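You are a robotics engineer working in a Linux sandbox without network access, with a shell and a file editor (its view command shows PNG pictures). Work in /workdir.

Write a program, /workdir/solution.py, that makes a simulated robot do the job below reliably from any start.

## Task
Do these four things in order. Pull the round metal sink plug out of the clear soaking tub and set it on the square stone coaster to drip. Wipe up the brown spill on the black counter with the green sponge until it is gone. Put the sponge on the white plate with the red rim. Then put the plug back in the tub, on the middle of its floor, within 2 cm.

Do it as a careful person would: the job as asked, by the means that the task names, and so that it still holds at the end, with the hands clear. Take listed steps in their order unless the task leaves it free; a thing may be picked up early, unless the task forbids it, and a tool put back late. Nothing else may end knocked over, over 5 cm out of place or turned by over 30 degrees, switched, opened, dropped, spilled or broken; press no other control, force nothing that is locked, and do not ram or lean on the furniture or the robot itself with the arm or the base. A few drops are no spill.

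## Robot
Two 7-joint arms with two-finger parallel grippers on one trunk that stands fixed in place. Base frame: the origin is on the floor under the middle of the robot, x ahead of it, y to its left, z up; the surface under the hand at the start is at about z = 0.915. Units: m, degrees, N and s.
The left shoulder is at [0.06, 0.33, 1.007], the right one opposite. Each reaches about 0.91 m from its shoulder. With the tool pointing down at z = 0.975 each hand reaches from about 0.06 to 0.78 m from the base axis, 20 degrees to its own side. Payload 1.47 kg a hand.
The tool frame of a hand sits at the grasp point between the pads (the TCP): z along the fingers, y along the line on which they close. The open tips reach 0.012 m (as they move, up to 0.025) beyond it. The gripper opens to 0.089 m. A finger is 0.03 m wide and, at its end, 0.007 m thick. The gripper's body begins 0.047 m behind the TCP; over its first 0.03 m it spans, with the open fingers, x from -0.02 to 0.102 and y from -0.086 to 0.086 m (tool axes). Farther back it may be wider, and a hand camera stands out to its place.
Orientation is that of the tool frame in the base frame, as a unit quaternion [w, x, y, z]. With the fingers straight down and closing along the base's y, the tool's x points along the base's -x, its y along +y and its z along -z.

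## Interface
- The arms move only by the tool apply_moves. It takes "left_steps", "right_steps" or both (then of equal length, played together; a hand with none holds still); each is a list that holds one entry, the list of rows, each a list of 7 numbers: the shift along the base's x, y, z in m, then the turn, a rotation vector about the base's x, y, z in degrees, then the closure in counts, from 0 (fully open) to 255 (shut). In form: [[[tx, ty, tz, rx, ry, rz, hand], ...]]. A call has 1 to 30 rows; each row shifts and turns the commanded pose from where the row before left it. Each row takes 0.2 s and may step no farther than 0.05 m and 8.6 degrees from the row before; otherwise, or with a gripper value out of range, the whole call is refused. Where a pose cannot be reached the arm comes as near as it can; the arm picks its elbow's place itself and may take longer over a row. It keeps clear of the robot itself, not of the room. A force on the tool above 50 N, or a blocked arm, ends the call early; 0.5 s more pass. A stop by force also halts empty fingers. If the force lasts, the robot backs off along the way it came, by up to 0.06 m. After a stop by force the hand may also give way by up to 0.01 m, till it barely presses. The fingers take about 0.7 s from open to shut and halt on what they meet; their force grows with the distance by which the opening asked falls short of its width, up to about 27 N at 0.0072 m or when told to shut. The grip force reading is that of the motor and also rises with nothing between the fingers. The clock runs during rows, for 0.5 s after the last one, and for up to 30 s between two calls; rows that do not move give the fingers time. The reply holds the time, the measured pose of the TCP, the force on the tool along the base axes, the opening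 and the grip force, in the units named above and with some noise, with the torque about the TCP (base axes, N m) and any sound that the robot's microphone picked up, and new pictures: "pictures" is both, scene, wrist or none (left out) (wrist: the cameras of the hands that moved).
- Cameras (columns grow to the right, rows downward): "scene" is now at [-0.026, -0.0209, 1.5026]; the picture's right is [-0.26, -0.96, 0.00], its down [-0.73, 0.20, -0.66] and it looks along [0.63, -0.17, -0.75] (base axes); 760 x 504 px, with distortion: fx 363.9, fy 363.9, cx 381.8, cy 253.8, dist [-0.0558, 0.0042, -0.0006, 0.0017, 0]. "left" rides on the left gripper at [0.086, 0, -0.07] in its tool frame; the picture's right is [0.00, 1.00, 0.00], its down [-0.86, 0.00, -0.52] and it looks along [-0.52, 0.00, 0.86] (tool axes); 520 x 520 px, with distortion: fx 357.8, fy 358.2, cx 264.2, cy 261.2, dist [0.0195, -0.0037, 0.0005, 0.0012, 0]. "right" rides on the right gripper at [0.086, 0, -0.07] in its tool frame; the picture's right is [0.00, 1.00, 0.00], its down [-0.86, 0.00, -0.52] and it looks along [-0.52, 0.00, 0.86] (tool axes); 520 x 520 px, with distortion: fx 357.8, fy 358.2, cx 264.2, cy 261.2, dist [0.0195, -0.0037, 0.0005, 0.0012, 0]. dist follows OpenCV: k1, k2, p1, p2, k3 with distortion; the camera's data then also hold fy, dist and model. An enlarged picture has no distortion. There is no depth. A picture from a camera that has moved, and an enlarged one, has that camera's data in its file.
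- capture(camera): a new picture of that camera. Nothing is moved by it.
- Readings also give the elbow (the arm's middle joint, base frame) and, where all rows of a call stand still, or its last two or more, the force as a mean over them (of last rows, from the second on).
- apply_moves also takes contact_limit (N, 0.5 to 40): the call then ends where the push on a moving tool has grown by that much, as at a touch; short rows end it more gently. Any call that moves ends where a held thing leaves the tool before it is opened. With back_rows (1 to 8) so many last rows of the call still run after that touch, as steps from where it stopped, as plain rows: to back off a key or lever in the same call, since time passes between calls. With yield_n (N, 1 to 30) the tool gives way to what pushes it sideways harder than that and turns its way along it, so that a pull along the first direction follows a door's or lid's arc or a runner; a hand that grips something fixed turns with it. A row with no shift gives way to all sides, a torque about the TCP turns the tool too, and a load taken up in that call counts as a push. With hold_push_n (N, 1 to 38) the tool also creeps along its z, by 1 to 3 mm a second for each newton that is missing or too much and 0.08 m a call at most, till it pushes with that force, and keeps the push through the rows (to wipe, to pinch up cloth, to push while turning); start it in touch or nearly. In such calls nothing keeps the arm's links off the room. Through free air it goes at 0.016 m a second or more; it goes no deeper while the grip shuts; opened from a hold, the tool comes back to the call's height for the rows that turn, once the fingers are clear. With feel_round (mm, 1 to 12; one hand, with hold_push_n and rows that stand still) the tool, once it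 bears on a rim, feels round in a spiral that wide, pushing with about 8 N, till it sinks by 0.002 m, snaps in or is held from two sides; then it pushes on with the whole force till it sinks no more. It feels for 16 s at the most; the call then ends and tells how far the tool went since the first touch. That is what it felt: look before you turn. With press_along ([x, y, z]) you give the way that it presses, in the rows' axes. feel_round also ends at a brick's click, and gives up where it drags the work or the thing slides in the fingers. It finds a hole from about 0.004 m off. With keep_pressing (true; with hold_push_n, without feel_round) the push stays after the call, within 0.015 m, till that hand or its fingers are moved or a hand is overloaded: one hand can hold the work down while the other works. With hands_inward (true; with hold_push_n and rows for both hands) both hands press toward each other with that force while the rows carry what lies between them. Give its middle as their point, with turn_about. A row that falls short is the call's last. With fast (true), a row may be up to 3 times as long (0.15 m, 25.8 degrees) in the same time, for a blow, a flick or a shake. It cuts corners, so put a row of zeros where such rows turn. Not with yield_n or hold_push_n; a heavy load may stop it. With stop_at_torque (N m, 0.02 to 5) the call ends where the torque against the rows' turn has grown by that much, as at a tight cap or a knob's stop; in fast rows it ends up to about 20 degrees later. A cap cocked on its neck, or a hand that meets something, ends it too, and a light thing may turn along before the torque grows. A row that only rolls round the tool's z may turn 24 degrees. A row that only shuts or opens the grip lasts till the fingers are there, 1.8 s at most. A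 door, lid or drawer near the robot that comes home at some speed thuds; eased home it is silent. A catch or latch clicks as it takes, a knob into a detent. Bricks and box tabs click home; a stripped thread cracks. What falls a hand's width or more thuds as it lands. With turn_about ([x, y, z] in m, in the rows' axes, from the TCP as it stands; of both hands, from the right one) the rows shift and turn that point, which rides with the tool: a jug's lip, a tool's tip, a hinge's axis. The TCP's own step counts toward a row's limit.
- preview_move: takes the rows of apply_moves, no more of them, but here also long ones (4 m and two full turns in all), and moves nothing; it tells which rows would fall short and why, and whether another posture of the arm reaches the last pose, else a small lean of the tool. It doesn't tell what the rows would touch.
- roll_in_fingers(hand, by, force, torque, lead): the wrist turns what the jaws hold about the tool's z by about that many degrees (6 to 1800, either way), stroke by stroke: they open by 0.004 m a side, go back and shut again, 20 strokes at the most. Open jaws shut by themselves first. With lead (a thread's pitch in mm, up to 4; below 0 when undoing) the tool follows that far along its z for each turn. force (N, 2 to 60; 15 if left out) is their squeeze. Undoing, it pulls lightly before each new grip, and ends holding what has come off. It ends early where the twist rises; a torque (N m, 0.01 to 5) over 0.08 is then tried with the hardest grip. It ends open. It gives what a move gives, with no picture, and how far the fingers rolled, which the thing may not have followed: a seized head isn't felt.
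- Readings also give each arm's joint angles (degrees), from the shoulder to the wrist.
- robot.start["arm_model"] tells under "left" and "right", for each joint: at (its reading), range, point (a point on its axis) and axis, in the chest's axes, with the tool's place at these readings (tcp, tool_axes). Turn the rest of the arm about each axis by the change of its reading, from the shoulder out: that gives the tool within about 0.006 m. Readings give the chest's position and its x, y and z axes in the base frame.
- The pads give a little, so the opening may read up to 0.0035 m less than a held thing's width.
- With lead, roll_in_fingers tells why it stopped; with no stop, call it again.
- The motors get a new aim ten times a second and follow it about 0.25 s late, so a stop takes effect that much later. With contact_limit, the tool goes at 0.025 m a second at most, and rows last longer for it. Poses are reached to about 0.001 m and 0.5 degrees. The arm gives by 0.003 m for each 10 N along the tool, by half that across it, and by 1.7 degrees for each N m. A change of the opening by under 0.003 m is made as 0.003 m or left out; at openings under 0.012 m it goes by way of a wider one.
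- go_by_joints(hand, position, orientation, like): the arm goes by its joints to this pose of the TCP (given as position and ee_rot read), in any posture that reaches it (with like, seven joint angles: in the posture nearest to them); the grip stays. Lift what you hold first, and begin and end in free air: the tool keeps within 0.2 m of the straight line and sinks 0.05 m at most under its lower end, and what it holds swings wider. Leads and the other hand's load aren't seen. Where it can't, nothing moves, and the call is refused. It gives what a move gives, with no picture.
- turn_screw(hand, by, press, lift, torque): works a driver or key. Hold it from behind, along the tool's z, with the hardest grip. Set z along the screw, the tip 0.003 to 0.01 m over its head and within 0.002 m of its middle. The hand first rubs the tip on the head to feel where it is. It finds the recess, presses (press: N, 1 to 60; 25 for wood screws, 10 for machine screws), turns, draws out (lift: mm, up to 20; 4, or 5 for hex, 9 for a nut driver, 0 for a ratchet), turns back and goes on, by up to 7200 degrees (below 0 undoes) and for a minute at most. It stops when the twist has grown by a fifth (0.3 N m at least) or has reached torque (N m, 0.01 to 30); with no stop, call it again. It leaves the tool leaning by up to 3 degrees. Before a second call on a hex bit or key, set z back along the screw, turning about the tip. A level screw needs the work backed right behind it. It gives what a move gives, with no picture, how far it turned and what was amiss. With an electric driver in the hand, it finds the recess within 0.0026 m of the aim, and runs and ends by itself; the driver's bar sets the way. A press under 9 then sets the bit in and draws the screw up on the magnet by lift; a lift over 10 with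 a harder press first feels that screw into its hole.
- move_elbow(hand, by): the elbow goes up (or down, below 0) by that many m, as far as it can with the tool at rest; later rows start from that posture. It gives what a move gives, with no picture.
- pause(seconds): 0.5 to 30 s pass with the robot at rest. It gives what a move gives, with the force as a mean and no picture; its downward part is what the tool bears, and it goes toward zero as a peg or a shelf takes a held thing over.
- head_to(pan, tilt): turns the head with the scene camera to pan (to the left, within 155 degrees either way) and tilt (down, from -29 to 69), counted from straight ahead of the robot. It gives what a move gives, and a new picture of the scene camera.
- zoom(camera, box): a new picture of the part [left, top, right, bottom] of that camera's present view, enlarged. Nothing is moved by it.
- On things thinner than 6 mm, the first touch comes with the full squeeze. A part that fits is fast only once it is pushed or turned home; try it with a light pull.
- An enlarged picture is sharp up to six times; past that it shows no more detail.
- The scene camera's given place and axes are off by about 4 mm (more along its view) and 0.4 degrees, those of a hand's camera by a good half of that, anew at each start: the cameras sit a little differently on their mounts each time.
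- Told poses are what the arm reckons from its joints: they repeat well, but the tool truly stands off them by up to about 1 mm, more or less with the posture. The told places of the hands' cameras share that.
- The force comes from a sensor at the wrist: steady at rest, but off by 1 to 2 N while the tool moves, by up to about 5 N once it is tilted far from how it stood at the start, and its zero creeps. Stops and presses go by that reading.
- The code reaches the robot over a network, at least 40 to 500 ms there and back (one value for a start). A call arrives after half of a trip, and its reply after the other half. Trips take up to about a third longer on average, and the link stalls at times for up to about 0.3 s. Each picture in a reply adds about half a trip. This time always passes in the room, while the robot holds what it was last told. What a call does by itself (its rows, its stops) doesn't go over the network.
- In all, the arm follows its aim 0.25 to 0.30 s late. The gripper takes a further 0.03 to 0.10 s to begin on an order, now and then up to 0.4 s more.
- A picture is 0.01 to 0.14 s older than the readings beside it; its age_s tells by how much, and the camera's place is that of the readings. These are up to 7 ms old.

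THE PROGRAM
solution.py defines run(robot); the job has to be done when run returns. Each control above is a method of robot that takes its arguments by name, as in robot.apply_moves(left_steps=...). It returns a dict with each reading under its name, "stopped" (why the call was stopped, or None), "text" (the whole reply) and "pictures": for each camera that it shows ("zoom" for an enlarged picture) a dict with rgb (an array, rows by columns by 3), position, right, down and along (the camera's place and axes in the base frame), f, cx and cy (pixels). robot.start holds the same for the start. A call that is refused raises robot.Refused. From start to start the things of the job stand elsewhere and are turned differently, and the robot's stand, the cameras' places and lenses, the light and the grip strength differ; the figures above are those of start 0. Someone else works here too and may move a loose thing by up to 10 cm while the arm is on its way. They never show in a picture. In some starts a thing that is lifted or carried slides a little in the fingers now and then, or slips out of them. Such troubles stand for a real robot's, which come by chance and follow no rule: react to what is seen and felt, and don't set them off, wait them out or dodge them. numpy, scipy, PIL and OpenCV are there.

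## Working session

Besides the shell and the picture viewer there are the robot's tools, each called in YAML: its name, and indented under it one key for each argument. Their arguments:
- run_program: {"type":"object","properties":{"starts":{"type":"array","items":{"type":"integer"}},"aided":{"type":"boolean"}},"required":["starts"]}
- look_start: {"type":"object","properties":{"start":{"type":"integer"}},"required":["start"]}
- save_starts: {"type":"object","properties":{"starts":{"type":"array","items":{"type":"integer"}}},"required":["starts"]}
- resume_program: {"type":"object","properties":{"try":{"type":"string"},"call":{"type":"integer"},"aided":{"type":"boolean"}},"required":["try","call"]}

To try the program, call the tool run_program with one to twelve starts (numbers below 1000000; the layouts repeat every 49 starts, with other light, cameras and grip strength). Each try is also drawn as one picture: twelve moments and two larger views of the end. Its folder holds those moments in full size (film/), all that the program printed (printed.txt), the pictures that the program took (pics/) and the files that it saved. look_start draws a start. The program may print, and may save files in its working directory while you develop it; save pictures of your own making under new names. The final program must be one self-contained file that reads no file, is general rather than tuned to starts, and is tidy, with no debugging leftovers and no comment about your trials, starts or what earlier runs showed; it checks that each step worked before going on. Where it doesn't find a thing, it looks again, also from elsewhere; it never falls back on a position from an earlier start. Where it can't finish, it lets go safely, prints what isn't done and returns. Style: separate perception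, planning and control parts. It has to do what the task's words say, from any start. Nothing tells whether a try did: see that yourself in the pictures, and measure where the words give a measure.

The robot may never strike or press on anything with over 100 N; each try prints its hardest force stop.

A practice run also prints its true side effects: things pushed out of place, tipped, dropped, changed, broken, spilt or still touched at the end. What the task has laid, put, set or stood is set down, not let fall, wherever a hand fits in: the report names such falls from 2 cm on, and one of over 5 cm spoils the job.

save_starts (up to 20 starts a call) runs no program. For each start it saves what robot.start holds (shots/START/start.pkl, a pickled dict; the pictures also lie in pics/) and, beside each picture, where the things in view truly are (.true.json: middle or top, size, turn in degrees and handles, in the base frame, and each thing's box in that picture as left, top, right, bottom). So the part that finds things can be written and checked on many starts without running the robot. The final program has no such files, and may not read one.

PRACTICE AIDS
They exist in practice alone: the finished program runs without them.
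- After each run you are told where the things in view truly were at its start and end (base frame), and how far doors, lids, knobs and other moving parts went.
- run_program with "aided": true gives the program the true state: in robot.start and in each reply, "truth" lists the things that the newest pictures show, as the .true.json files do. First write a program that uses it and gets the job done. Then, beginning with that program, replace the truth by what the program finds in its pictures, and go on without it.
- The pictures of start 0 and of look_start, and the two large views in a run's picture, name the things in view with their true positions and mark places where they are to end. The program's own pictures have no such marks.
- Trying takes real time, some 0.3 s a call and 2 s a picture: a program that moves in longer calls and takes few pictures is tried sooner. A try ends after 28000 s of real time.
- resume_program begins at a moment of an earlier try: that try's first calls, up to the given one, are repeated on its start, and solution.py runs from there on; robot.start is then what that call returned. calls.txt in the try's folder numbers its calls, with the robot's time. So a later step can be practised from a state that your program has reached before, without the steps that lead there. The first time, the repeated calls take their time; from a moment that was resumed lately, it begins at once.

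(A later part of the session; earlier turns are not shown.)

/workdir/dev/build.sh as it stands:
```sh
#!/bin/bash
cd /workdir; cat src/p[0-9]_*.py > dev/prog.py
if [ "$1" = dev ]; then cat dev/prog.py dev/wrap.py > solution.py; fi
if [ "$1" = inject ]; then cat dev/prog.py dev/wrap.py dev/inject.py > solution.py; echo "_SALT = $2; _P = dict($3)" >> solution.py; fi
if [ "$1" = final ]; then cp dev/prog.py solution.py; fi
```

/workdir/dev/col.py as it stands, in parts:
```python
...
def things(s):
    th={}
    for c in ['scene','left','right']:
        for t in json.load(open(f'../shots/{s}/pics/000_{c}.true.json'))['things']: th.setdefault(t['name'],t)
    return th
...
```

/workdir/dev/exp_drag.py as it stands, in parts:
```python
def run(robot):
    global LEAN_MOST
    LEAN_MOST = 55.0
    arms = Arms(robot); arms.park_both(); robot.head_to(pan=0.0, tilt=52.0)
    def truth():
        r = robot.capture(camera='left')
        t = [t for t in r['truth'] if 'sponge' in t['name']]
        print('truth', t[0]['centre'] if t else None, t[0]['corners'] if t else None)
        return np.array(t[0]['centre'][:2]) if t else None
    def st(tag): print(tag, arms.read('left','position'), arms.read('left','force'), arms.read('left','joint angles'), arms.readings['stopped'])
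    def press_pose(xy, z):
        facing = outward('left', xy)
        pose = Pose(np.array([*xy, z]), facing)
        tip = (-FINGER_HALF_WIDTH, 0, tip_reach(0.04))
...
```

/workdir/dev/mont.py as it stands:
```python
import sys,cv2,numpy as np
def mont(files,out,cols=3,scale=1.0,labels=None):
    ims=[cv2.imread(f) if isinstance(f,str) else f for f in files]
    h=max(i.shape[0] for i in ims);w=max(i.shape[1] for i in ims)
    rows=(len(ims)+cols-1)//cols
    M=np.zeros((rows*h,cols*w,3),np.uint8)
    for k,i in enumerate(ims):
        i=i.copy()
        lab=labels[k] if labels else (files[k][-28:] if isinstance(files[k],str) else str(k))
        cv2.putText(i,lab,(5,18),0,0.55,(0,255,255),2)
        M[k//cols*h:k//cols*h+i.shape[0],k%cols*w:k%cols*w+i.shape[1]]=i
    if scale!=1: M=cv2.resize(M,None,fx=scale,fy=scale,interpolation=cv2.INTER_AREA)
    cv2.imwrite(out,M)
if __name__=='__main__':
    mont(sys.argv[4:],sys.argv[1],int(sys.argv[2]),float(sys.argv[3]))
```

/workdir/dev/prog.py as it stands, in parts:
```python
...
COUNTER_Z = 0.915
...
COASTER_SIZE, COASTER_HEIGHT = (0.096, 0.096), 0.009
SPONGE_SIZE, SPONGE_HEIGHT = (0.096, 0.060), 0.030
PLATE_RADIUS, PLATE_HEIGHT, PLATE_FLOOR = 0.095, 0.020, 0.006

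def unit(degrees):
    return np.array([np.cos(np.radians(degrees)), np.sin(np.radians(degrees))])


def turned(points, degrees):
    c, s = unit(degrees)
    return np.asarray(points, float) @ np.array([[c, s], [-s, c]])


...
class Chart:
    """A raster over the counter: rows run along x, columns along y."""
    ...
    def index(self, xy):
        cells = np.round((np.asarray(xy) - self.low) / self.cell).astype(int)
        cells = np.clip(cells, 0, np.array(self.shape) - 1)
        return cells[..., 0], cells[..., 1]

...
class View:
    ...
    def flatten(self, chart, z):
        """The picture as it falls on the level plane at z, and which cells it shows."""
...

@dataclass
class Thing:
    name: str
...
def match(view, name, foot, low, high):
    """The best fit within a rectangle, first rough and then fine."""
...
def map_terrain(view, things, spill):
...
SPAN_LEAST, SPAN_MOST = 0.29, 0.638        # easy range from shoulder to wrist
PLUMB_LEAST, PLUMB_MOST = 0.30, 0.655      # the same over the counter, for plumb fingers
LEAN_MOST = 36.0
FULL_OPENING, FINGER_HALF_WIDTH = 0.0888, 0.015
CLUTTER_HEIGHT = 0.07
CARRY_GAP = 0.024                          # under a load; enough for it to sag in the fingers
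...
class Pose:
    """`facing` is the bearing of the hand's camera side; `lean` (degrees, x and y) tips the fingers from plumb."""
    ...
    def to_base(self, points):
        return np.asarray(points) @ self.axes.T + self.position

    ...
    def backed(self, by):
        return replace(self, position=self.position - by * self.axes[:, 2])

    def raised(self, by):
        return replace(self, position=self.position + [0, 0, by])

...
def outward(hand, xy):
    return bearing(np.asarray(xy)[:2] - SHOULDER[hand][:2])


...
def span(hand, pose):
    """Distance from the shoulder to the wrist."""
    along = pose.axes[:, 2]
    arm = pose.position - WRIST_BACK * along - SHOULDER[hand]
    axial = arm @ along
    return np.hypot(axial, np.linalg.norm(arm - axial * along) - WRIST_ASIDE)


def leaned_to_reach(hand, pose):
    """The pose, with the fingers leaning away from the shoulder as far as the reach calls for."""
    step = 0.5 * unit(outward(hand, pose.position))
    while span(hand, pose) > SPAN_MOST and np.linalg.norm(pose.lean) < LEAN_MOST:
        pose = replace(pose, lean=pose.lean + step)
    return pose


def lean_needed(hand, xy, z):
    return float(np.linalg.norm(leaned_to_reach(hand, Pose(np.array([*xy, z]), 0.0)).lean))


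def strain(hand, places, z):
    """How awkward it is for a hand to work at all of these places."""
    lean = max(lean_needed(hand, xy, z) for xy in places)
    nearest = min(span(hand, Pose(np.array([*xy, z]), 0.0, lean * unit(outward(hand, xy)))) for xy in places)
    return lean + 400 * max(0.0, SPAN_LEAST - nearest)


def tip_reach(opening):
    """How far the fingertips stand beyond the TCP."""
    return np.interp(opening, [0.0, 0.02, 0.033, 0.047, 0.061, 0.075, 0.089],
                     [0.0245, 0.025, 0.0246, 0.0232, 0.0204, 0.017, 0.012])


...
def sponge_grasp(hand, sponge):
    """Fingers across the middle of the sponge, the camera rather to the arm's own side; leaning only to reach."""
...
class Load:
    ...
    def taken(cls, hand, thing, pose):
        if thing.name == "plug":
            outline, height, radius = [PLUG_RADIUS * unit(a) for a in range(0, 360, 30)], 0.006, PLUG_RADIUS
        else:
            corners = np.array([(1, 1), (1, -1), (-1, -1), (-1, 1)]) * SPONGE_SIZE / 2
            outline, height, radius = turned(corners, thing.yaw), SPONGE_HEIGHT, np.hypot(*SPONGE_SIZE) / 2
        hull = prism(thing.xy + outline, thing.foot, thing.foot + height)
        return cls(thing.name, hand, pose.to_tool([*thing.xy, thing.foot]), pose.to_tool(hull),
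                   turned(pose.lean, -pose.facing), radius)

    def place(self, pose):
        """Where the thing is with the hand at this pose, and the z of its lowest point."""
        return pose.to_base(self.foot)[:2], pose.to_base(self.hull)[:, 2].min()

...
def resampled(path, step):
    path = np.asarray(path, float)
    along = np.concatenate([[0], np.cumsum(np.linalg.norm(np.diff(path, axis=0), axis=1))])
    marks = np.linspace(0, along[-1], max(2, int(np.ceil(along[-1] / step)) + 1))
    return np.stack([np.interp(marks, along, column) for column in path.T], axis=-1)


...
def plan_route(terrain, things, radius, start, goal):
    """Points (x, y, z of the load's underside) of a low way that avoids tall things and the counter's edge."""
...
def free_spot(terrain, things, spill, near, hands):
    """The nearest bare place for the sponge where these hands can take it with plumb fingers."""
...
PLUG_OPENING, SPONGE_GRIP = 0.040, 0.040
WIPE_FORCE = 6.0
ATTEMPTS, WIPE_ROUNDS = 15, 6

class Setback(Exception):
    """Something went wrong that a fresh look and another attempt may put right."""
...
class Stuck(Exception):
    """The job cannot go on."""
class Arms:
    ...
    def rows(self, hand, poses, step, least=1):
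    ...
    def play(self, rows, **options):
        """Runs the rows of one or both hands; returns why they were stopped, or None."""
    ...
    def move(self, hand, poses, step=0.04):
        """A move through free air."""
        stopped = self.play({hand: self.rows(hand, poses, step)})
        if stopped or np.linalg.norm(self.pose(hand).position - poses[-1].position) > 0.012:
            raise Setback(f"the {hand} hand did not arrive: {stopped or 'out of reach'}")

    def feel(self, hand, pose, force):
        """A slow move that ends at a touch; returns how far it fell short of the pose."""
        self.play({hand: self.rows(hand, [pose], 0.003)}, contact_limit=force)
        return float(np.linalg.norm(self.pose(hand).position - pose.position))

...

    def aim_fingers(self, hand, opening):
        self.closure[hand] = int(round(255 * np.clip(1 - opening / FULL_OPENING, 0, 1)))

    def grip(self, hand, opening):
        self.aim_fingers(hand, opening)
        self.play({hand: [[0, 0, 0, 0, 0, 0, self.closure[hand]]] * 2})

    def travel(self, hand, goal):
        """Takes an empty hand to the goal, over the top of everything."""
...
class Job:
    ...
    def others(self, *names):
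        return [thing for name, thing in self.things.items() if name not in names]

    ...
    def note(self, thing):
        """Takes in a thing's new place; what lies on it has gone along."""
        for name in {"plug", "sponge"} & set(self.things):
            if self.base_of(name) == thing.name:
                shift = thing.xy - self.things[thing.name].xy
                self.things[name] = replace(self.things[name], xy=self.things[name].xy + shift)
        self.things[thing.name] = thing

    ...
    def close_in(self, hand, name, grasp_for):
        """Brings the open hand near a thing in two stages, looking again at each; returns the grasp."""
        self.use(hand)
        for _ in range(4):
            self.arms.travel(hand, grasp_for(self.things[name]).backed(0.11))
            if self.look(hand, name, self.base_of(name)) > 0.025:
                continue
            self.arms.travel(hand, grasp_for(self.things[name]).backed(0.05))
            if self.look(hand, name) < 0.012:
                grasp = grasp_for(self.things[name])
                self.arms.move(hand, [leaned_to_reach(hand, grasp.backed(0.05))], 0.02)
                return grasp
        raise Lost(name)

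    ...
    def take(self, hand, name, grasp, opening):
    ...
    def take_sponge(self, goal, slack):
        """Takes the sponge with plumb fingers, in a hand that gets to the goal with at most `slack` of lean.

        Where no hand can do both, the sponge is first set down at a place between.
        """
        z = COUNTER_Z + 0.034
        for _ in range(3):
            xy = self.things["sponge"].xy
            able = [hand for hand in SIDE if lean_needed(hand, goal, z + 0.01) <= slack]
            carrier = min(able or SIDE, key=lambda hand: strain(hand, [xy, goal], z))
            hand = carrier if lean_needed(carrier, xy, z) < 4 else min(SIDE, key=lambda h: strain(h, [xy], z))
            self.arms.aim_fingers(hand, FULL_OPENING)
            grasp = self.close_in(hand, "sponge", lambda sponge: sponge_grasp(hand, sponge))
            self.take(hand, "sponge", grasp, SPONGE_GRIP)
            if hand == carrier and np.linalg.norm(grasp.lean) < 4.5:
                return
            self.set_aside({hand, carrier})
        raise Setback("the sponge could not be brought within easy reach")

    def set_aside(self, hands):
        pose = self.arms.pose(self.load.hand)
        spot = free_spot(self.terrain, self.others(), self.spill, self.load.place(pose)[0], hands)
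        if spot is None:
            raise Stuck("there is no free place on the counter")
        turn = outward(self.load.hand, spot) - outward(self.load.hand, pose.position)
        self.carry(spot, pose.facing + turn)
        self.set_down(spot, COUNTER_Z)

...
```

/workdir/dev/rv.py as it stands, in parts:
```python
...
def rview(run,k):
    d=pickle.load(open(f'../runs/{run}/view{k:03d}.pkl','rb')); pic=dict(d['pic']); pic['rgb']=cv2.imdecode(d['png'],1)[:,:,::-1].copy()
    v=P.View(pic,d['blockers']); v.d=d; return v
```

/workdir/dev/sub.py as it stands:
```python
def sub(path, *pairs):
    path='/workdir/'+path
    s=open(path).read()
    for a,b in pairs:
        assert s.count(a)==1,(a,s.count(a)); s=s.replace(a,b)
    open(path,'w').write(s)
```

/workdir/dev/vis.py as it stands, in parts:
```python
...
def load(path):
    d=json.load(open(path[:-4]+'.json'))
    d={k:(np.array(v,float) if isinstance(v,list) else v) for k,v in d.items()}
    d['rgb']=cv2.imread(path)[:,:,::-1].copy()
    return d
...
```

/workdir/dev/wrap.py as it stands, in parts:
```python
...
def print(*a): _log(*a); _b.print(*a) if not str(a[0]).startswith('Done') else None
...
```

View /workdir/dev/m1.png

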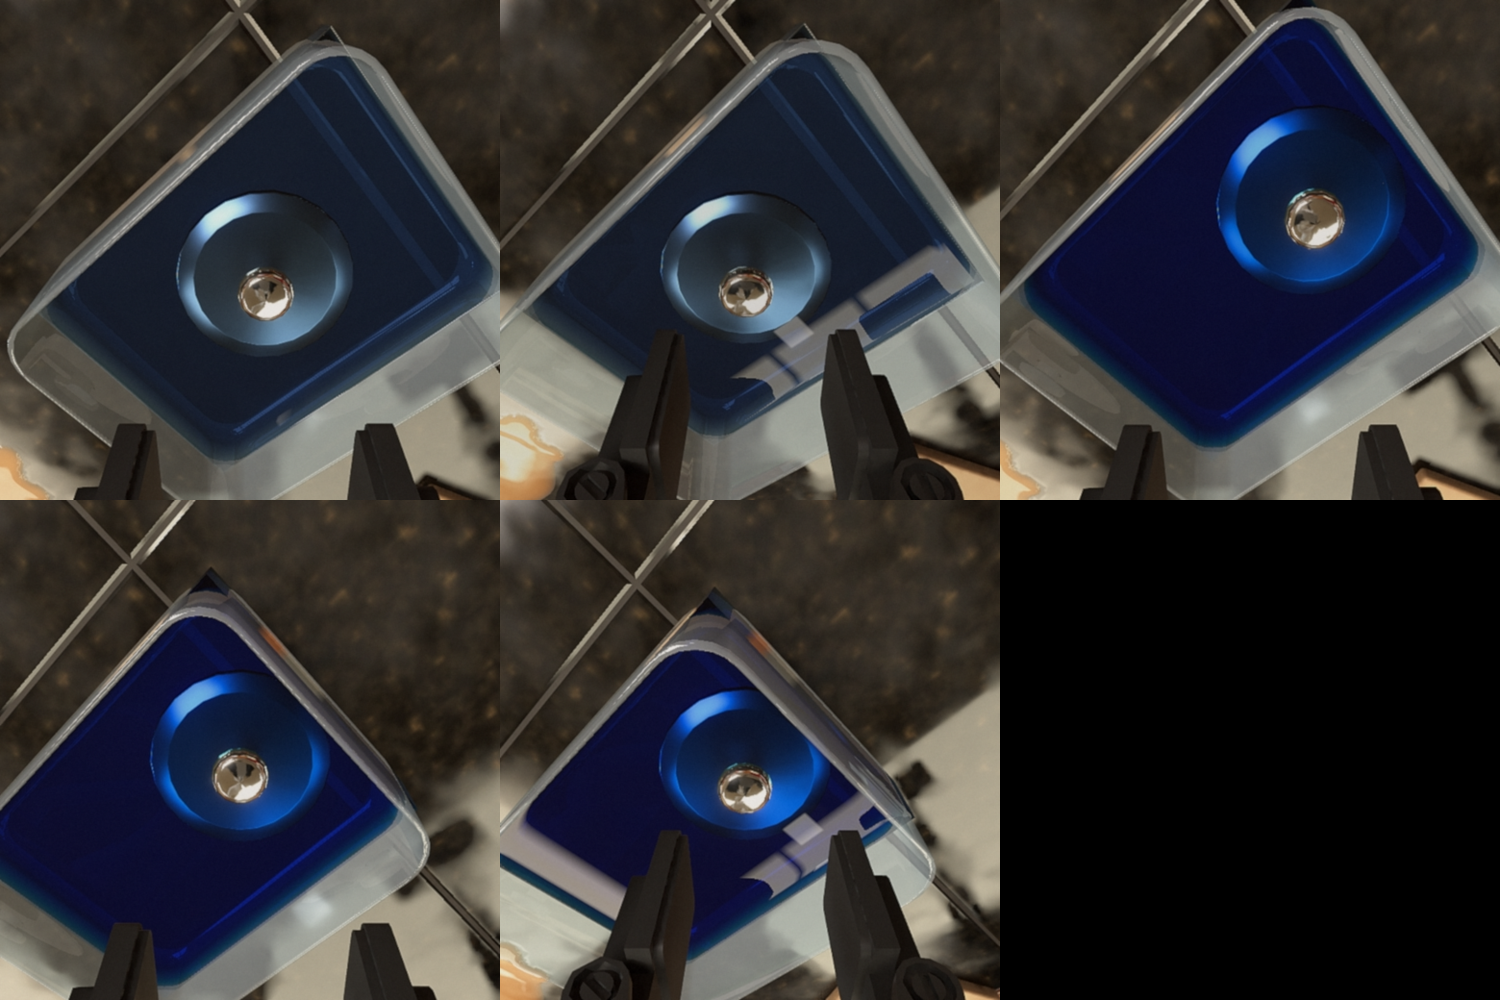

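```bash
cd /workdir; cp -r src src_bak3; cd dev; cat sub.py; python - <<'E'
from sub import sub
sub('src/p2_plan.py',
('''LEAN_MOST = 36.0
FULL_OPENING, FINGER_HALF_WIDTH = 0.0888, 0.015
''','''LEAN_MOST = 55.0
STRADDLE_LEAN_MOST = 14.0                  # leaning much farther, one finger passes over the sponge
FULL_OPENING, NARROW_OPENING, FINGER_HALF_WIDTH = 0.0888, 0.030, 0.015
'''),
('''    nearest = min(span(hand, Pose(np.array([*xy, z]), 0.0, lean * unit(outward(hand, xy)))) for xy in places)
    return lean + 400 * max(0.0, SPAN_LEAST - nearest)
''','''    spans = [span(hand, Pose(np.array([*xy, z]), 0.0, lean * unit(outward(hand, xy)))) for xy in places]
    return lean + 400 * (max(0.0, SPAN_LEAST - min(spans)) + max(0.0, max(spans) - SPAN_MOST))
'''),
('''@dataclass
class Load:''','''def too_far_to_grasp(hand, sponge):
    return sponge.foot == COUNTER_Z and lean_needed(hand, sponge.xy, COUNTER_Z + 0.034) > STRADDLE_LEAN_MOST


def sponge_press(hand, xy):
    """Narrow fingers that rest with the near edge of their tips on the middle of a sponge at xy."""
    top = np.array([*xy, COUNTER_Z + SPONGE_HEIGHT])
    pose = Pose(top, outward(hand, xy))
    for _ in range(4):
        edge = pose.to_base([-FINGER_HALF_WIDTH, 0, tip_reach(NARROW_OPENING)])
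        pose = leaned_to_reach(hand, replace(pose, position=pose.position + top - edge))
    return pose


def sponge_approach(hand, sponge):
    return sponge_press(hand, sponge.xy) if too_far_to_grasp(hand, sponge) else sponge_grasp(hand, sponge)


@dataclass
class Load:'''),
('''            outline, height, radius = turned(corners, thing.yaw), SPONGE_HEIGHT, np.hypot(*SPONGE_SIZE) / 2
''','''            outline, height, radius = turned(corners, thing.yaw), SPONGE_HEIGHT, SPONGE_RADIUS
'''))
sub('src/p0_head.py',
('''SPONGE_SIZE, SPONGE_HEIGHT = (0.096, 0.060), 0.030
''','''SPONGE_SIZE, SPONGE_RADIUS, SPONGE_HEIGHT = (0.096, 0.060), 0.057, 0.030
'''))
sub('src/p3_ctrl.py',
('''WIPE_FORCE = 6.0
''','''WIPE_FORCE, DRAG_FORCE = 6.0, 4.0
'''),
('''    def aim_fingers(self, hand, opening):''','''    def drag(self, hand, poses, force):
        """Follows the poses while pressing straight down; returns why it was stopped, or None."""
        return self.play({hand: self.rows(hand, poses, 0.012)}, hold_push_n=force, press_along=[0, 0, -1])

    def aim_fingers(self, hand, opening):'''),
('''                self.arms.move(hand, [leaned_to_reach(hand, grasp.backed(0.05))], 0.02)
                return grasp
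''','''                self.arms.travel(hand, grasp.backed(0.05))
                return grasp
'''),
('''        Where no hand can do both, the sponge is first set down at a place between.
        """
        z = COUNTER_Z + 0.034
        for _ in range(3):
''','''        Where no hand can do both, the sponge is first slid to, or set down at, a place between.
        """
        z = COUNTER_Z + 0.034
        for _ in range(5):
'''),
('''            grasp = self.close_in(hand, "sponge", lambda sponge: sponge_grasp(hand, sponge))
            self.take(''','''            grasp = self.close_in(hand, "sponge", lambda sponge: sponge_approach(hand, sponge))
            if too_far_to_grasp(hand, self.things["sponge"]):
                self.draw_in(hand, grasp)
                continue
            self.take('''),
('''    def set_aside(self, hands):
        pose = self.arms.pose(self.load.hand)
        spot = free_spot(self.terrain, self.others(), self.spill, self.load.place(pose)[0], hands)
        if spot is None:
            raise Stuck("there is no free place on the counter")
''','''    def place_for(self, hands, near):
        spot = free_spot(self.terrain, self.others("sponge"), self.spill, near, hands)
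        if spot is None:
            raise Stuck("there is no free place on the counter")
        return spot

    def draw_in(self, hand, press):
        """Slides the sponge, with the fingertips on its top, to a place where the hand can grasp it."""
        sponge = self.things["sponge"]
        spot = self.place_for({hand}, sponge.xy)
        route = plan_route(self.terrain, self.others("sponge"), SPONGE_RADIUS, sponge.xy, spot)
        self.arms.grip(hand, NARROW_OPENING)
        self.arms.move(hand, [leaned_to_reach(hand, press.raised(0.012))], 0.02)
        self.arms.feel(hand, press.raised(-0.012), 3.0)
        if not self.arms.readings["stopped"]:
            raise Setback("the fingertips did not meet the sponge")
        stopped = self.arms.drag(hand, [sponge_press(hand, xy) for xy in resampled(route[:, :2], 0.012)], DRAG_FORCE)
        if stopped:
            raise Setback(f"the sliding was stopped: {stopped}")
        self.note(replace(sponge, xy=spot))
        self.arms.move(hand, [leaned_to_reach(hand, self.arms.pose(hand).backed(0.05))], 0.02)

    def set_aside(self, hands):
        pose = self.arms.pose(self.load.hand)
        spot = self.place_for(hands, self.load.place(pose)[0])
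'''))
E
cd ..; dev/build.sh dev; cd dev; python lint.py; python - <<'E'
import prog as P, numpy as np
for x in (0.80,0.83,0.88,0.92,0.94,0.96):
    for y in (0.18,0.28):
        p=P.sponge_press('left',np.array([x,y])); print(x,y,p.position.round(3),np.linalg.norm(p.lean).round(1),round(P.span('left',p),3), P.too_far_to_grasp('left',P.Thing('sponge',np.array([x,y]),90,P.COUNTER_Z)), [round(P.strain(h,[(x,y)],0.949),1) for h in P.SIDE])
E
```

```text
def sub(path, *pairs):
    path='/workdir/'+path
    s=open(path).read()
    for a,b in pairs:
        assert s.count(a)==1,(a,s.count(a)); s=s.replace(a,b)
    open(path,'w').write(s)
undefined {}
unused ['run']
odd attrs []
long [] 1427 lines
0.8 0.18 [0.806 0.179 0.973] 20.0 0.629 True [15.5, np.float64(61.3)]
0.8 0.28 [0.807 0.28  0.973] 17.0 0.63 False [12.5, np.float64(85.2)]
0.83 0.18 [0.832 0.18  0.974] 27.0 0.626 True [22.0, np.float64(71.0)]
0.83 0.28 [0.834 0.28  0.974] 24.0 0.627 True [19.0, np.float64(94.5)]
0.88 0.18 [0.875 0.181 0.973] 41.0 0.618 True [35.0, np.float64(87.8)]
0.88 0.28 [0.877 0.28  0.974] 37.0 0.621 True [31.5, np.float64(110.6)]
0.92 0.18 [0.909 0.182 0.971] 55.0 0.617 True [49.5, np.float64(101.5)]
0.92 0.28 [0.91  0.281 0.972] 52.0 0.612 True [44.5, np.float64(123.3)]
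0.94 0.18 [0.929 0.182 0.971] 55.0 0.637 True [np.float64(58.6), np.float64(108.6)]
0.94 0.28 [0.928 0.281 0.971] 55.0 0.625 True [54.0, np.float64(129.8)]
0.96 0.18 [0.948 0.182 0.971] 55.5 0.655 True [np.float64(66.7), np.float64(115.5)]
0.96 0.28 [0.948 0.281 0.971] 55.0 0.645 True [np.float64(62.1), np.float64(136.6)]
```

```bash
cd /workdir/dev; python - <<'E'
from sub import sub
sub('src/p3_ctrl.py',
('''    def place_for(self, hands, near):
        spot = free_spot(self.terrain, self.others("sponge"), self.spill, near, hands)
''','''    def place_for(self, name, hands, near):
        spot = free_spot(self.terrain, self.others(name), self.spill, near, hands)
'''),
('''self.place_for({hand}, sponge.xy)''','''self.place_for("sponge", {hand}, sponge.xy)'''),
('''self.place_for(hands, self.load.place(pose)[0])''','''self.place_for(self.load.name, hands, self.load.place(pose)[0])'''))
E
cd ..; dev/build.sh dev; cd dev; python lint.py
```

```text
undefined {}
unused ['run']
odd attrs []
long [] 1427 lines
```

run_program:
  starts: [33,82,131,22,71]
  aided: true

```text
start 33: the program ran to its end; ended at 297 s after 106 calls; force stops 0; side effects: none; picture: runs/017_start33/film.png
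truly, at the start (base frame, m): plug middle [0.731, 0.07, 0.932], turned -90.0 degrees; travertine coaster middle [0.465, 0.055, 0.919], turned -64.0 degrees; green sponge middle [0.88, 0.28, 0.93]; side plate middle [0.521, -0.204, 0.925], turned -57.0 degrees; soak tub top [0.731, 0.07, 0.919], turned -90.0 degrees
truly, at the end (base frame, m): plug middle [0.469, 0.053, 0.937], turned -104.0 degrees; travertine coaster middle [0.465, 0.055, 0.919], turned -64.0 degrees; green sponge middle [0.588, 0.469, 0.93]; side plate middle [0.521, -0.204, 0.925], turned -57.0 degrees
Not done: wiping up the spill, putting the sponge on the plate, putting the plug back in the tub, checking the result (some of the spill does not come off).

start 82: the program ran to its end; ended at 107 s after 38 calls; force stops 0; side effects: none; picture: runs/017_start82/film.png
truly, at the start (base frame, m): plug middle [0.731, 0.07, 0.932], turned -90.0 degrees; travertine coaster middle [0.465, 0.055, 0.919], turned -64.0 degrees; green sponge middle [0.88, 0.28, 0.93]; side plate middle [0.521, -0.204, 0.925], turned -57.0 degrees; soak tub top [0.731, 0.07, 0.919], turned -90.0 degrees
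truly, at the end (base frame, m): plug middle [0.467, 0.055, 0.937], turned -104.0 degrees; travertine coaster middle [0.465, 0.055, 0.919], turned -64.0 degrees; green sponge middle [0.88, 0.28, 0.93]; side plate middle [0.521, -0.204, 0.925], turned -57.0 degrees
Not done: wiping up the spill, putting the sponge on the plate, putting the plug back in the tub, checking the result (there is no free place on the counter).

start 131: the program ran to its end; ended at 235 s after 97 calls; force stops 0; side effects: none; picture: runs/017_start131/film.png
truly, at the start (base frame, m): plug middle [0.731, 0.07, 0.932], turned -90.0 degrees; travertine coaster middle [0.465, 0.055, 0.919], turned -64.0 degrees; green sponge middle [0.88, 0.28, 0.93]; side plate middle [0.521, -0.204, 0.925], turned -57.0 degrees
truly, at the end (base frame, m): plug middle [0.729, 0.068, 0.932], turned -91.0 degrees; travertine coaster middle [0.465, 0.055, 0.919], turned -64.0 degrees; green sponge middle [0.52, -0.202, 0.936]; side plate middle [0.521, -0.204, 0.925], turned -57.0 degrees; soak tub top [0.731, 0.07, 0.919], turned -90.0 degrees

start 22: the program ran to its end; ended at 225 s after 96 calls; force stops 0; side effects: none; picture: runs/017_start22/film.png
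truly, at the start (base frame, m): plug middle [0.584, 0.02, 0.932], turned -90.0 degrees; travertine coaster middle [0.432, 0.103, 0.919], turned -29.0 degrees; green sponge middle [0.83, 0.23, 0.93]; side plate middle [0.426, -0.233, 0.925], turned 23.0 degrees; soak tub top [0.584, 0.02, 0.919], turned -90.0 degrees; soaking tub middle [0.584, 0.02, 0.945], turned -90.0 degrees; nut dish middle [0.624, -0.21, 0.938], turned -90.0 degrees
truly, at the end (base frame, m): plug middle [0.583, 0.016, 0.932], turned -93.0 degrees; travertine coaster middle [0.432, 0.103, 0.919], turned -29.0 degrees; green sponge middle [0.424, -0.233, 0.936]; side plate middle [0.426, -0.233, 0.925], turned 23.0 degrees; soak tub top [0.584, 0.02, 0.919], turned -90.0 degrees
truly, parts that move: citrus press lever turns from 0 (shut) to 92 (open) degrees: 0 at the start, 0 to 0 on the way, 0 at the end

start 71: the program ran to its end; ended at 216 s after 92 calls; force stops 0; side effects: none; picture: runs/017_start71/film.png
truly, at the start (base frame, m): plug middle [0.584, 0.02, 0.932], turned -90.0 degrees; travertine coaster middle [0.432, 0.103, 0.919], turned -29.0 degrees; green sponge middle [0.83, 0.23, 0.93]; side plate middle [0.426, -0.233, 0.925], turned 23.0 degrees; soak tub top [0.584, 0.02, 0.919], turned -90.0 degrees; soaking tub middle [0.584, 0.02, 0.945], turned -90.0 degrees; nut dish middle [0.624, -0.21, 0.938], turned -90.0 degrees
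truly, at the end (base frame, m): plug middle [0.581, 0.016, 0.932], turned -91.0 degrees; travertine coaster middle [0.432, 0.103, 0.919], turned -29.0 degrees; green sponge middle [0.424, -0.235, 0.936]; side plate middle [0.426, -0.233, 0.925], turned 23.0 degrees; soak tub top [0.584, 0.02, 0.919], turned -90.0 degrees
```

```bash
cd /workdir/dev; cut -c1-190 ../runs/017_start33/log.txt | sed -n '1,12p;38,125p'; cat rv.py showv.py
```

```text
   GAINS {'scene': [0.86, 1.0, 1.17], 'right': [0.92, 1.0, 1.08], 'left': [0.94, 1.01, 1.06]}
  #1 t5 l n23  p[0.1993, 0.5801, 1.2312] F[-0.1, -0.1, -0.1] w0.0888 ff0.0 q4 97 q7 -34 el[-0.08, 0.36, 1.27] 
   SURVEY plate [0.52, -0.204] score 0.75 err [-1, 0]
   SURVEY coaster [0.461, 0.055] score 0.38 err [-4, 0]
  #3 t12 l n17  p[0.4269, 0.0765, 1.1349] F[-0.1, 0.3, -0.4] w0.0888 ff0.0 q4 121 q7 -7 el[-0.02, 0.34, 1.29] 
   FIND v2 coaster near None foot 0.915 -> [0.465, 0.055] yaw 27 score 0.99 err [0, 0] 
   SURVEY sponge [0.869, 0.279] score 0.65 err [-11, -1]
   SURVEY tub [0.729, 0.066] score 0.53 err [-2, -4]
   FIND v3 plug near [0.729, 0.066] foot 0.919 -> [0.774, 0.028] yaw 0 score 0.35 err [43, -42] MISS
  #6 t21 l n9  p[0.5791, 0.2807, 1.0947] F[0.1, 0.1, 0.0] w0.0888 ff0.0 q4 115 q7 -1 el[0.06, 0.33, 1.3] 
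Done: finding the things.
  #8 t24 l n9  p[0.7122, 0.0717, 1.0597] F[-0.3, 0.3, 0.5] w0.0400 ff0.0 q4 44 q7 3 el[0.28, 0.25, 1.19] 
  #29 t60 l n2  p[0.8476, 0.2814, 1.0137] F[0.2, 0.2, 0.1] w0.0304 ff0.1 q4 68 q7 1 el[0.29, 0.32, 1.2] 
  #30 t61 l n3  p[0.8781, 0.2791, 0.9858] F[-0.3, 0.3, -0.2] w0.0304 ff0.0 q4 56 q7 2 el[0.32, 0.32, 1.16] 
  #31 t64 l n9 {'contact_limit': 3.0} p[0.878, 0.2804, 0.9705] F[-0.2, 0.1, 2.2] w0.0304 ff0.1 q4 58 q7 1 el[0.32, 0.32, 1.15] touch
  #32 t68 l n17 {'hold_push_n': 4.0, 'press_along': [0, 0, -1]} p[0.7251, 0.3399, 0.9679] F[1.7, -0.9, 4.4] w0.0304 ff0.3 q4 54 q7 0 el[0.3, 0.34, 1.18] 
  #33 t69 l n3  p[0.7247, 0.3404, 1.015] F[-0.1, -0.1, 0.3] w0.0304 ff0.0 q4 46 q7 1 el[0.3, 0.33, 1.18] 
  #34 t72 l n14  p[0.7096, 0.34, 1.0576] F[0.0, 0.2, 0.3] w0.0888 ff0.0 q4 45 q7 86 el[0.29, 0.32, 1.2] 
   truth green sponge [0.88, 0.28, 0.93] -> [0.711, 0.339, 0.93] tilt None
   FIND v12 sponge near [0.71, 0.34] foot 0.915 -> [0.71, 0.339] yaw 94 score 0.98 err [-1, 0] 
  #36 t75 l n2  p[0.7107, 0.3393, 0.9973] F[-0.3, 0.2, 0.4] w0.0888 ff0.1 q4 56 q7 90 el[0.29, 0.32, 1.2] 
   FIND v13 sponge near [0.71, 0.339] foot 0.915 -> [0.711, 0.34] yaw 93 score 0.99 err [0, 1] 
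  #38 t77 l n1  p[0.7106, 0.3395, 0.9969] F[-0.3, 0.2, 0.4] w0.0888 ff0.1 q4 56 q7 89 el[0.29, 0.32, 1.2] 
  #39 t81 l n17 {'contact_limit': 4.0} p[0.7112, 0.3392, 0.9473] F[-0.1, 0.1, 0.1] w0.0888 ff0.0 q4 65 q7 88 el[0.29, 0.32, 1.2] 
   FIND v14 sponge near [0.711, 0.34] foot 0.915 -> [0.711, 0.34] yaw 94 score 0.98 err [0, 1] 
  #41 t83 l n2  p[0.7112, 0.3394, 0.9503] F[-0.3, -0.1, 3.9] w0.0424 ff7.9 q4 66 q7 88 el[0.28, 0.32, 1.2] 
  #42 t84 l n2  p[0.7108, 0.3391, 0.9708] F[0.1, 0.1, -0.2] w0.0415 ff6.7 q4 62 q7 88 el[0.28, 0.32, 1.2] 
  #43 t87 l n10  p[0.5925, 0.4683, 0.9748] F[-0.1, 0.0, 0.0] w0.0415 ff7.4 q4 97 q7 75 el[0.19, 0.34, 1.28] 
   truth green sponge [0.711, 0.339, 0.93] -> [0.593, 0.468, 0.95] tilt None
   FIND v15 tub near [0.731, 0.069] foot 0.915 -> [0.732, 0.068] yaw 90 score 0.54 err [1, -2] 
   FIND v15 coaster near [0.466, 0.055] foot 0.915 -> [0.464, 0.056] yaw 27 score 0.36 err [-1, 1] MISS
   FIND v15 plate near [0.52, -0.204] foot 0.915 -> [0.524, -0.202] yaw 0 score 0.75 err [3, 2] 
   MESS v16 round 0 predicted 1.0000 puddles 3026 dirt 1.000 cells 6243
   WIPE facing -85 length 2.27 left 0.288  (0.3s)
  #46 t96 l n24  p[0.6752, 0.3558, 0.9741] F[-0.2, 0.0, 0.0] w0.0415 ff6.5 q4 75 q7 -85 el[0.25, 0.35, 1.23] 
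  #47 t98 l n12 {'contact_limit': 3.0} p[0.6744, 0.3556, 0.9532] F[-0.3, 0.1, 1.5] w0.0420 ff7.2 q4 78 q7 -84 el[0.25, 0.35, 1.23] touch
  #48 t105 l n30 {'hold_push_n': 6.0} p[0.6448, 0.2353, 0.9457] F[-0.6, 3.2, 5.9] w0.0424 ff8.4 q4 87 q7 -72 el[0.23, 0.32, 1.25] 
  #49 t112 l n30 {'hold_push_n': 6.0} p[0.6111, 0.1653, 0.9456] F[-0.6, 3.1, 5.7] w0.0424 ff8.1 q4 92 q7 -64 el[0.22, 0.31, 1.26] 
  #50 t118 l n30 {'hold_push_n': 6.0} p[0.552, 0.145, 0.9459] F[0.9, -2.7, 5.8] w0.0424 ff8.2 q4 106 q7 -62 el[0.17, 0.31, 1.28] 
  #51 t124 l n24 {'hold_push_n': 6.0} p[0.5075, 0.2174, 0.9455] F[0.5, -3.0, 6.0] w0.0424 ff8.3 q4 121 q7 -72 el[0.11, 0.32, 1.3] 
  #52 t125 l n2  p[0.5066, 0.2217, 0.9708] F[-0.1, -0.1, -0.3] w0.0415 ff7.5 q4 118 q7 -72 el[0.1, 0.32, 1.3] 
  #53 t128 l n14  p[0.5922, 0.4676, 0.9743] F[-0.4, -0.2, -0.3] w0.0415 ff6.1 q4 96 q7 -99 el[0.18, 0.36, 1.27] 
   FIND v17 tub near [0.731, 0.069] foot 0.915 -> [0.732, 0.068] yaw 90 score 0.53 err [1, -2] 
   FIND v17 coaster near [0.466, 0.055] foot 0.915 -> [0.464, 0.056] yaw 27 score 0.36 err [-1, 1] MISS
   FIND v17 plate near [0.52, -0.204] foot 0.915 -> [0.524, -0.202] yaw 0 score 0.75 err [3, 2] 
   MESS v18 round 1 predicted 0.2885 puddles 1550 dirt 1.000 cells 4666
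   WIPE facing -85 length 2.26 left 0.383  (0.3s)
  #56 t134 l n8  p[0.6742, 0.3566, 0.9744] F[-0.1, 0.0, -0.3] w0.0415 ff6.1 q4 76 q7 -86 el[0.25, 0.35, 1.24] 
  #57 t137 l n12 {'contact_limit': 3.0} p[0.6749, 0.3561, 0.954] F[0.1, 0.3, 1.2] w0.0420 ff6.6 q4 78 q7 -86 el[0.25, 0.35, 1.23] touch
  #58 t144 l n30 {'hold_push_n': 6.0} p[0.6451, 0.229, 0.946] F[-0.5, 3.3, 5.8] w0.0424 ff8.4 q4 87 q7 -73 el[0.23, 0.32, 1.25] 
  #59 t150 l n30 {'hold_push_n': 6.0} p[0.6095, 0.1578, 0.9458] F[-0.5, 3.1, 5.8] w0.0424 ff8.2 q4 92 q7 -64 el[0.21, 0.3, 1.26] 
  #60 t157 l n30 {'hold_push_n': 6.0} p[0.5503, 0.1578, 0.9458] F[0.6, -2.9, 6.0] w0.0424 ff7.5 q4 107 q7 -64 el[0.16, 0.31, 1.29] 
  #61 t162 l n23 {'hold_push_n': 6.0} p[0.5054, 0.222, 0.9462] F[0.7, -2.7, 5.5] w0.0424 ff7.8 q4 121 q7 -72 el[0.11, 0.32, 1.3] 
  #62 t163 l n2  p[0.5055, 0.2254, 0.9704] F[-0.1, 0.1, -0.1] w0.0415 ff6.5 q4 118 q7 -73 el[0.1, 0.32, 1.3] 
  #63 t166 l n14  p[0.5919, 0.4677, 0.9748] F[0.1, 0.1, -0.2] w0.0415 ff6.5 q4 96 q7 -100 el[0.18, 0.36, 1.28] 
   FIND v19 tub near [0.731, 0.069] foot 0.915 -> [0.732, 0.068] yaw 90 score 0.54 err [1, -2] 
   FIND v19 coaster near [0.466, 0.055] foot 0.915 -> [0.464, 0.056] yaw 27 score 0.36 err [-1, 1] MISS
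   FIND v19 plate near [0.52, -0.204] foot 0.915 -> [0.524, -0.202] yaw 0 score 0.75 err [3, 2] 
   MESS v20 round 2 predicted 0.3829 puddles 1549 dirt 1.000 cells 2750
   WIPE facing -85 length 1.29 left 0.351  (0.2s)
  #66 t172 l n11  p[0.6805, 0.2742, 0.974] F[0.2, 0.2, -0.5] w0.0415 ff6.6 q4 73 q7 -79 el[0.26, 0.32, 1.23] 
  #67 t175 l n12 {'contact_limit': 3.0} p[0.6817, 0.2753, 0.9533] F[-0.2, 0.1, 1.5] w0.0420 ff7.2 q4 75 q7 -79 el[0.26, 0.32, 1.23] touch
  #68 t181 l n30 {'hold_push_n': 6.0} p[0.608, 0.2108, 0.9462] F[2.1, 2.2, 5.4] w0.0424 ff8.4 q4 97 q7 -71 el[0.2, 0.31, 1.27] 
  #69 t188 l n30 {'hold_push_n': 6.0} p[0.5426, 0.1424, 0.9454] F[-1.3, 3.0, 6.1] w0.0424 ff7.7 q4 107 q7 -62 el[0.16, 0.3, 1.28] 
  #70 t190 l n5 {'hold_push_n': 6.0} p[0.5053, 0.2212, 0.9461] F[0.3, -2.7, 5.2] w0.0424 ff8.3 q4 121 q7 -72 el[0.11, 0.32, 1.3] 
  #71 t191 l n2  p[0.5045, 0.2253, 0.9699] F[0.2, 0.3, -0.3] w0.0415 ff6.6 q4 118 q7 -72 el[0.1, 0.32, 1.3] 
  #72 t194 l n14  p[0.5924, 0.4683, 0.9754] F[-0.3, 0.2, -0.2] w0.0415 ff6.3 q4 95 q7 -101 el[0.19, 0.36, 1.28] 
   FIND v21 tub near [0.731, 0.069] foot 0.915 -> [0.732, 0.068] yaw 90 score 0.53 err [1, -2] (old) 
   FIND v21 coaster near [0.466, 0.055] foot 0.915 -> [0.464, 0.056] yaw 27 score 0.36 err [-1, 1] MISS
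   FIND v21 plate near [0.52, -0.204] foot 0.915 -> [0.524, -0.202] yaw 0 score 0.75 err [3, 2] 
   MESS v22 round 3 predicted 0.3515 puddles 1542 dirt 1.000 cells 2717
   WIPE facing -5 length 1.00 left 0.275  (0.3s)
  #75 t202 l n17  p[0.504, 0.1605, 0.9828] F[-0.2, -0.1, -0.5] w0.0415 ff6.5 q4 114 q7 15 el[0.11, 0.31, 1.3] 
  #76 t205 l n15 {'contact_limit': 3.0} p[0.5043, 0.1625, 0.9534] F[0.0, 0.0, 1.4] w0.0420 ff7.3 q4 118 q7 16 el[0.12, 0.31, 1.3] touch
  #77 t212 l n30 {'hold_push_n': 6.0} p[0.6699, 0.207, 0.9458] F[-2.8, -1.1, 5.9] w0.0424 ff8.5 q4 78 q7 8 el[0.26, 0.3, 1.23] 
  #78 t216 l n20 {'hold_push_n': 6.0} p[0.6775, 0.2081, 0.9454] F[-3.4, -0.5, 5.9] w0.0424 ff8.1 q4 75 q7 8 el[0.26, 0.3, 1.22] 
  #79 t218 l n6  p[0.6781, 0.2094, 1.0298] F[-0.1, 0.1, -0.3] w0.0415 ff6.2 q4 59 q7 8 el[0.27, 0.3, 1.22] 
  #80 t222 l n17  p[0.5919, 0.4683, 0.9752] F[0.0, 0.0, -0.2] w0.0415 ff6.6 q4 96 q7 -20 el[0.18, 0.36, 1.28] 
   FIND v23 tub near [0.731, 0.069] foot 0.915 -> [0.732, 0.068] yaw 90 score 0.53 err [1, -2] 
   FIND v23 coaster near [0.466, 0.055] foot 0.915 -> [0.464, 0.056] yaw 27 score 0.36 err [-1, 1] MISS
   FIND v23 plate near [0.52, -0.204] foot 0.915 -> [0.524, -0.202] yaw 0 score 0.75 err [3, 2] 
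   MESS v24 round 4 predicted 0.2749 puddles 1552 dirt 1.000 cells 2742
   WIPE facing -5 length 0.99 left 0.275  (0.2s)
  #83 t229 l n17  p[0.5046, 0.1609, 0.9828] F[-0.1, 0.5, -0.1] w0.0415 ff6.8 q4 114 q7 16 el[0.11, 0.31, 1.3] 
  #84 t232 l n15 {'contact_limit': 3.0} p[0.5047, 0.1618, 0.9531] F[0.2, 0.4, 1.3] w0.0420 ff7.4 q4 117 q7 16 el[0.12, 0.31, 1.3] touch
  #85 t238 l n30 {'hold_push_n': 6.0} p[0.6722, 0.2075, 0.9454] F[-2.9, -1.1, 5.9] w0.0424 ff8.2 q4 77 q7 9 el[0.26, 0.31, 1.23] 
  #86 t243 l n20 {'hold_push_n': 6.0} p[0.6779, 0.2086, 0.9454] F[-3.0, -0.2, 5.9] w0.0424 ff8.1 q4 75 q7 8 el[0.26, 0.31, 1.22] 
  #87 t245 l n6  p[0.6781, 0.2102, 1.0302] F[0.3, 0.0, -0.5] w0.0415 ff6.4 q4 59 q7 8 el[0.27, 0.3, 1.22] 
  #88 t249 l n17  p[0.5923, 0.4673, 0.9745] F[0.1, 0.1, -0.2] w0.0415 ff6.7 q4 96 q7 -20 el[0.18, 0.36, 1.28] 
   FIND v25 tub near [0.731, 0.069] foot 0.915 -> [0.732, 0.068] yaw 90 score 0.54 err [1, -2] 
   FIND v25 coaster near [0.466, 0.055] foot 0.915 -> [0.464, 0.056] yaw 27 score 0.36 err [-1, 1] MISS
   FIND v25 plate near [0.52, -0.204] foot 0.915 -> [0.524, -0.202] yaw 0 score 0.75 err [3, 2] 
   MESS v26 round 5 predicted 0.2746 puddles 1547 dirt 1.000 cells 2726
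   WIPE facing -5 length 0.99 left 0.340  (0.3s)
  #91 t256 l n17  p[0.5038, 0.1619, 0.9833] F[-0.2, 0.1, -0.4] w0.0415 ff6.4 q4 114 q7 15 el[0.11, 0.31, 1.3] 
  #92 t259 l n15 {'contact_limit': 3.0} p[0.5044, 0.1617, 0.9529] F[0.2, -0.1, 1.3] w0.0420 ff7.2 q4 117 q7 16 el[0.12, 0.31, 1.3] touch
  #93 t266 l n30 {'hold_push_n': 6.0} p[0.6722, 0.2075, 0.9453] F[-2.9, -1.4, 6.0] w0.0424 ff8.3 q4 77 q7 10 el[0.26, 0.31, 1.23] 
  #94 t271 l n20 {'hold_push_n': 6.0} p[0.6772, 0.2087, 0.9454] F[-2.8, -0.3, 5.8] w0.0424 ff8.1 q4 75 q7 9 el[0.26, 0.31, 1.22] 
  #95 t272 l n2  p[0.6779, 0.2098, 0.9697] F[0.1, 0.1, -0.1] w0.0415 ff6.9 q4 71 q7 9 el[0.26, 0.31, 1.22] 
  #96 t276 l n15  p[0.5917, 0.4678, 0.9755] F[0.1, -0.1, -0.1] w0.0415 ff6.3 q4 96 q7 -19 el[0.18, 0.37, 1.28] 
import pickle, cv2, numpy as np, prog as P
def rview(run,k):
    d=pickle.load(open(f'../runs/{run}/view{k:03d}.pkl','rb')); pic=dict(d['pic']); pic['rgb']=cv2.imdecode(d['png'],1)[:,:,::-1].copy()
    v=P.View(pic,d['blockers']); v.d=d; return v
import sys
from rv import *
from mont import mont
ims=[];labs=[]
for a in sys.argv[3:]:
    run,ks=a.split(':')
    for k in ks.split(','):
        v=rview(run,int(k)); im=v.rgb.copy(); e=cv2.Canny((v.clear*255).astype(np.uint8),50,100)>0; im[e]=(255,0,255)
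        s=480/max(im.shape[:2]); ims.append(cv2.resize(im[:,:,::-1].astype(np.uint8),None,fx=s,fy=s,interpolation=cv2.INTER_AREA)); labs.append(run+' v'+k)
mont(ims,'m1.png',int(sys.argv[1]),float(sys.argv[2]),labs)
```

```bash
cd /workdir/dev; cat > t_terr.py <<'E'
import sys
from rv import *
ims=[]
for run in sys.argv[1:]:
    v=rview(run,1); things=[P.match(v,n,P.COUNTER_Z,P.WORK_LOW,P.WORK_HIGH) for n in ('plate','coaster','sponge','tub')]
    ch=P.Chart(P.WORK_LOW,P.WORK_HIGH,0.003); sp=things[2].xy-[0.255,0]; spill=ch.xy[np.linalg.norm(ch.xy-sp,axis=-1)<0.048]
    T=P.map_terrain(v,things,spill); rgb,seen=v.flatten(T.chart,P.COUNTER_Z); im=rgb.copy()
    im[T.clutter]=0.5*im[T.clutter]+(120,0,0); im[(T.inside>0)&(T.inside<0.008)]=(0,255,0); im[np.abs(T.inside-0.09)<0.003]=(0,255,255)
    spot=P.free_spot(T,[t for t in things if t.name!='sponge'],spill,things[2].xy,{'left'})
    if spot is not None: i,j=T.chart.index(spot); im[i-1:i+2,j-1:j+2]=(255,255,0)
    print(run,v.d['gains'].round(2),[round(t.score,2) for t in things],spot)
    ims.append(cv2.resize(np.hstack([rgb,im])[::-1,::-1,::-1].astype(np.uint8),None,fx=2.5,fy=2.5,interpolation=cv2.INTER_NEAREST))
m=cv2.imread('../runs/017_start33/mess2.png'); m=cv2.resize(m,(ims[0].shape[1],ims[0].shape[1]*m.shape[0]//m.shape[1]))
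cv2.imwrite('m1.png',np.vstack(ims+[m]))
E
python t_terr.py 017_start33 017_start82 017_start131; cat t_cast.py
```

```text
017_start33 [0.86 1.   1.17] [0.75, 0.38, 0.65, 0.53] [0.71  0.335]
017_start82 [0.88 0.98 1.15] [0.72, 0.39, 0.76, 0.45] None
017_start131 [0.84 1.   1.19] [0.75, 0.37, 0.6, 0.53] [0.71  0.395]
import os; os.environ['OMP_NUM_THREADS']='1'; os.environ['OPENBLAS_NUM_THREADS']='1'
from rv import *
from prog import *
import glob,pickle,sys,multiprocessing as mp
cv2.setNumThreads(1)
TN={'plug': 'plug', 'tub': 'soak tub', 'coaster': 'travertine coaster', 'sponge': 'green sponge', 'plate': 'side plate'}
OV=pickle.load(open('ov_things.pkl','rb'))
CASTS={'cool':(215,225,228),'warm':(254,200,155),'green':(215,228,180),'pink':(250,205,205),'dark':(160,150,130),'bright':(330,310,270)}
def job(a):
    run,cast=a; v=rview(run,1); things=OV[run]; ch=Chart(WORK_LOW,WORK_HIGH,0.005)
    W=np.median(v.flatten(ch,0.921)[0][things[0].gap(ch.xy)<-0.04],0)
    pic=dict(v.picture); pic['rgb']=np.clip(v.rgb*np.array(CASTS[cast])/W,0,255); w=View(pic,v.blockers)
    s=run[4:].ljust(9)+cast.ljust(7); found=[]
    for t in things:
        m=match(w,t.name,COUNTER_Z,WORK_LOW,WORK_HIGH); found.append(m); bad=distance(m.xy,t.xy)>0.015; low=m.score<MODELS[t.name].least.elsewhere
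        s+=' %s %.2f%s'%(t.name[:3],m.score,(' wrong,low' if low else ' WRONG') if bad else (' low' if low else ''))
    sp=v.d['truth']['green sponge']['centre']; tr=np.array([sp[0]-0.26,sp[1]]); true=None
    for p in find_patches(w,Chart(WORK_LOW,WORK_HIGH,0.003),things):
        if min(strain(h,[p.middle],COUNTER_Z+0.03) for h in SIDE)>0: continue
        ok=distance(p.middle,tr)<0.04; s+=' T' if ok else ' f'
        if ok: true=p
    if true is None: s+=' NOSPILL'
    else:
        a,b=map_terrain(v,things,true.points),map_terrain(w,things,true.points); near=np.linalg.norm(a.chart.xy-[0.5,0],axis=-1)<0.35
        s+=' terr +%d -%d in %d'%((b.clutter&~a.clutter&near).sum(),(a.clutter&~b.clutter&near).sum(),(((a.inside>0)!=(b.inside>0))&near).sum())
    return s
if __name__=='__main__':
    runs=['008_start9','008_start24','009_start1','009_start5','009_start20','009_start25','011_start13','011_start28','012_start64','013_start121']
    with mp.Pool(2) as p:
        for s in p.imap(job,[(r,c) for c in CASTS for r in runs]): print(s,flush=True)
```

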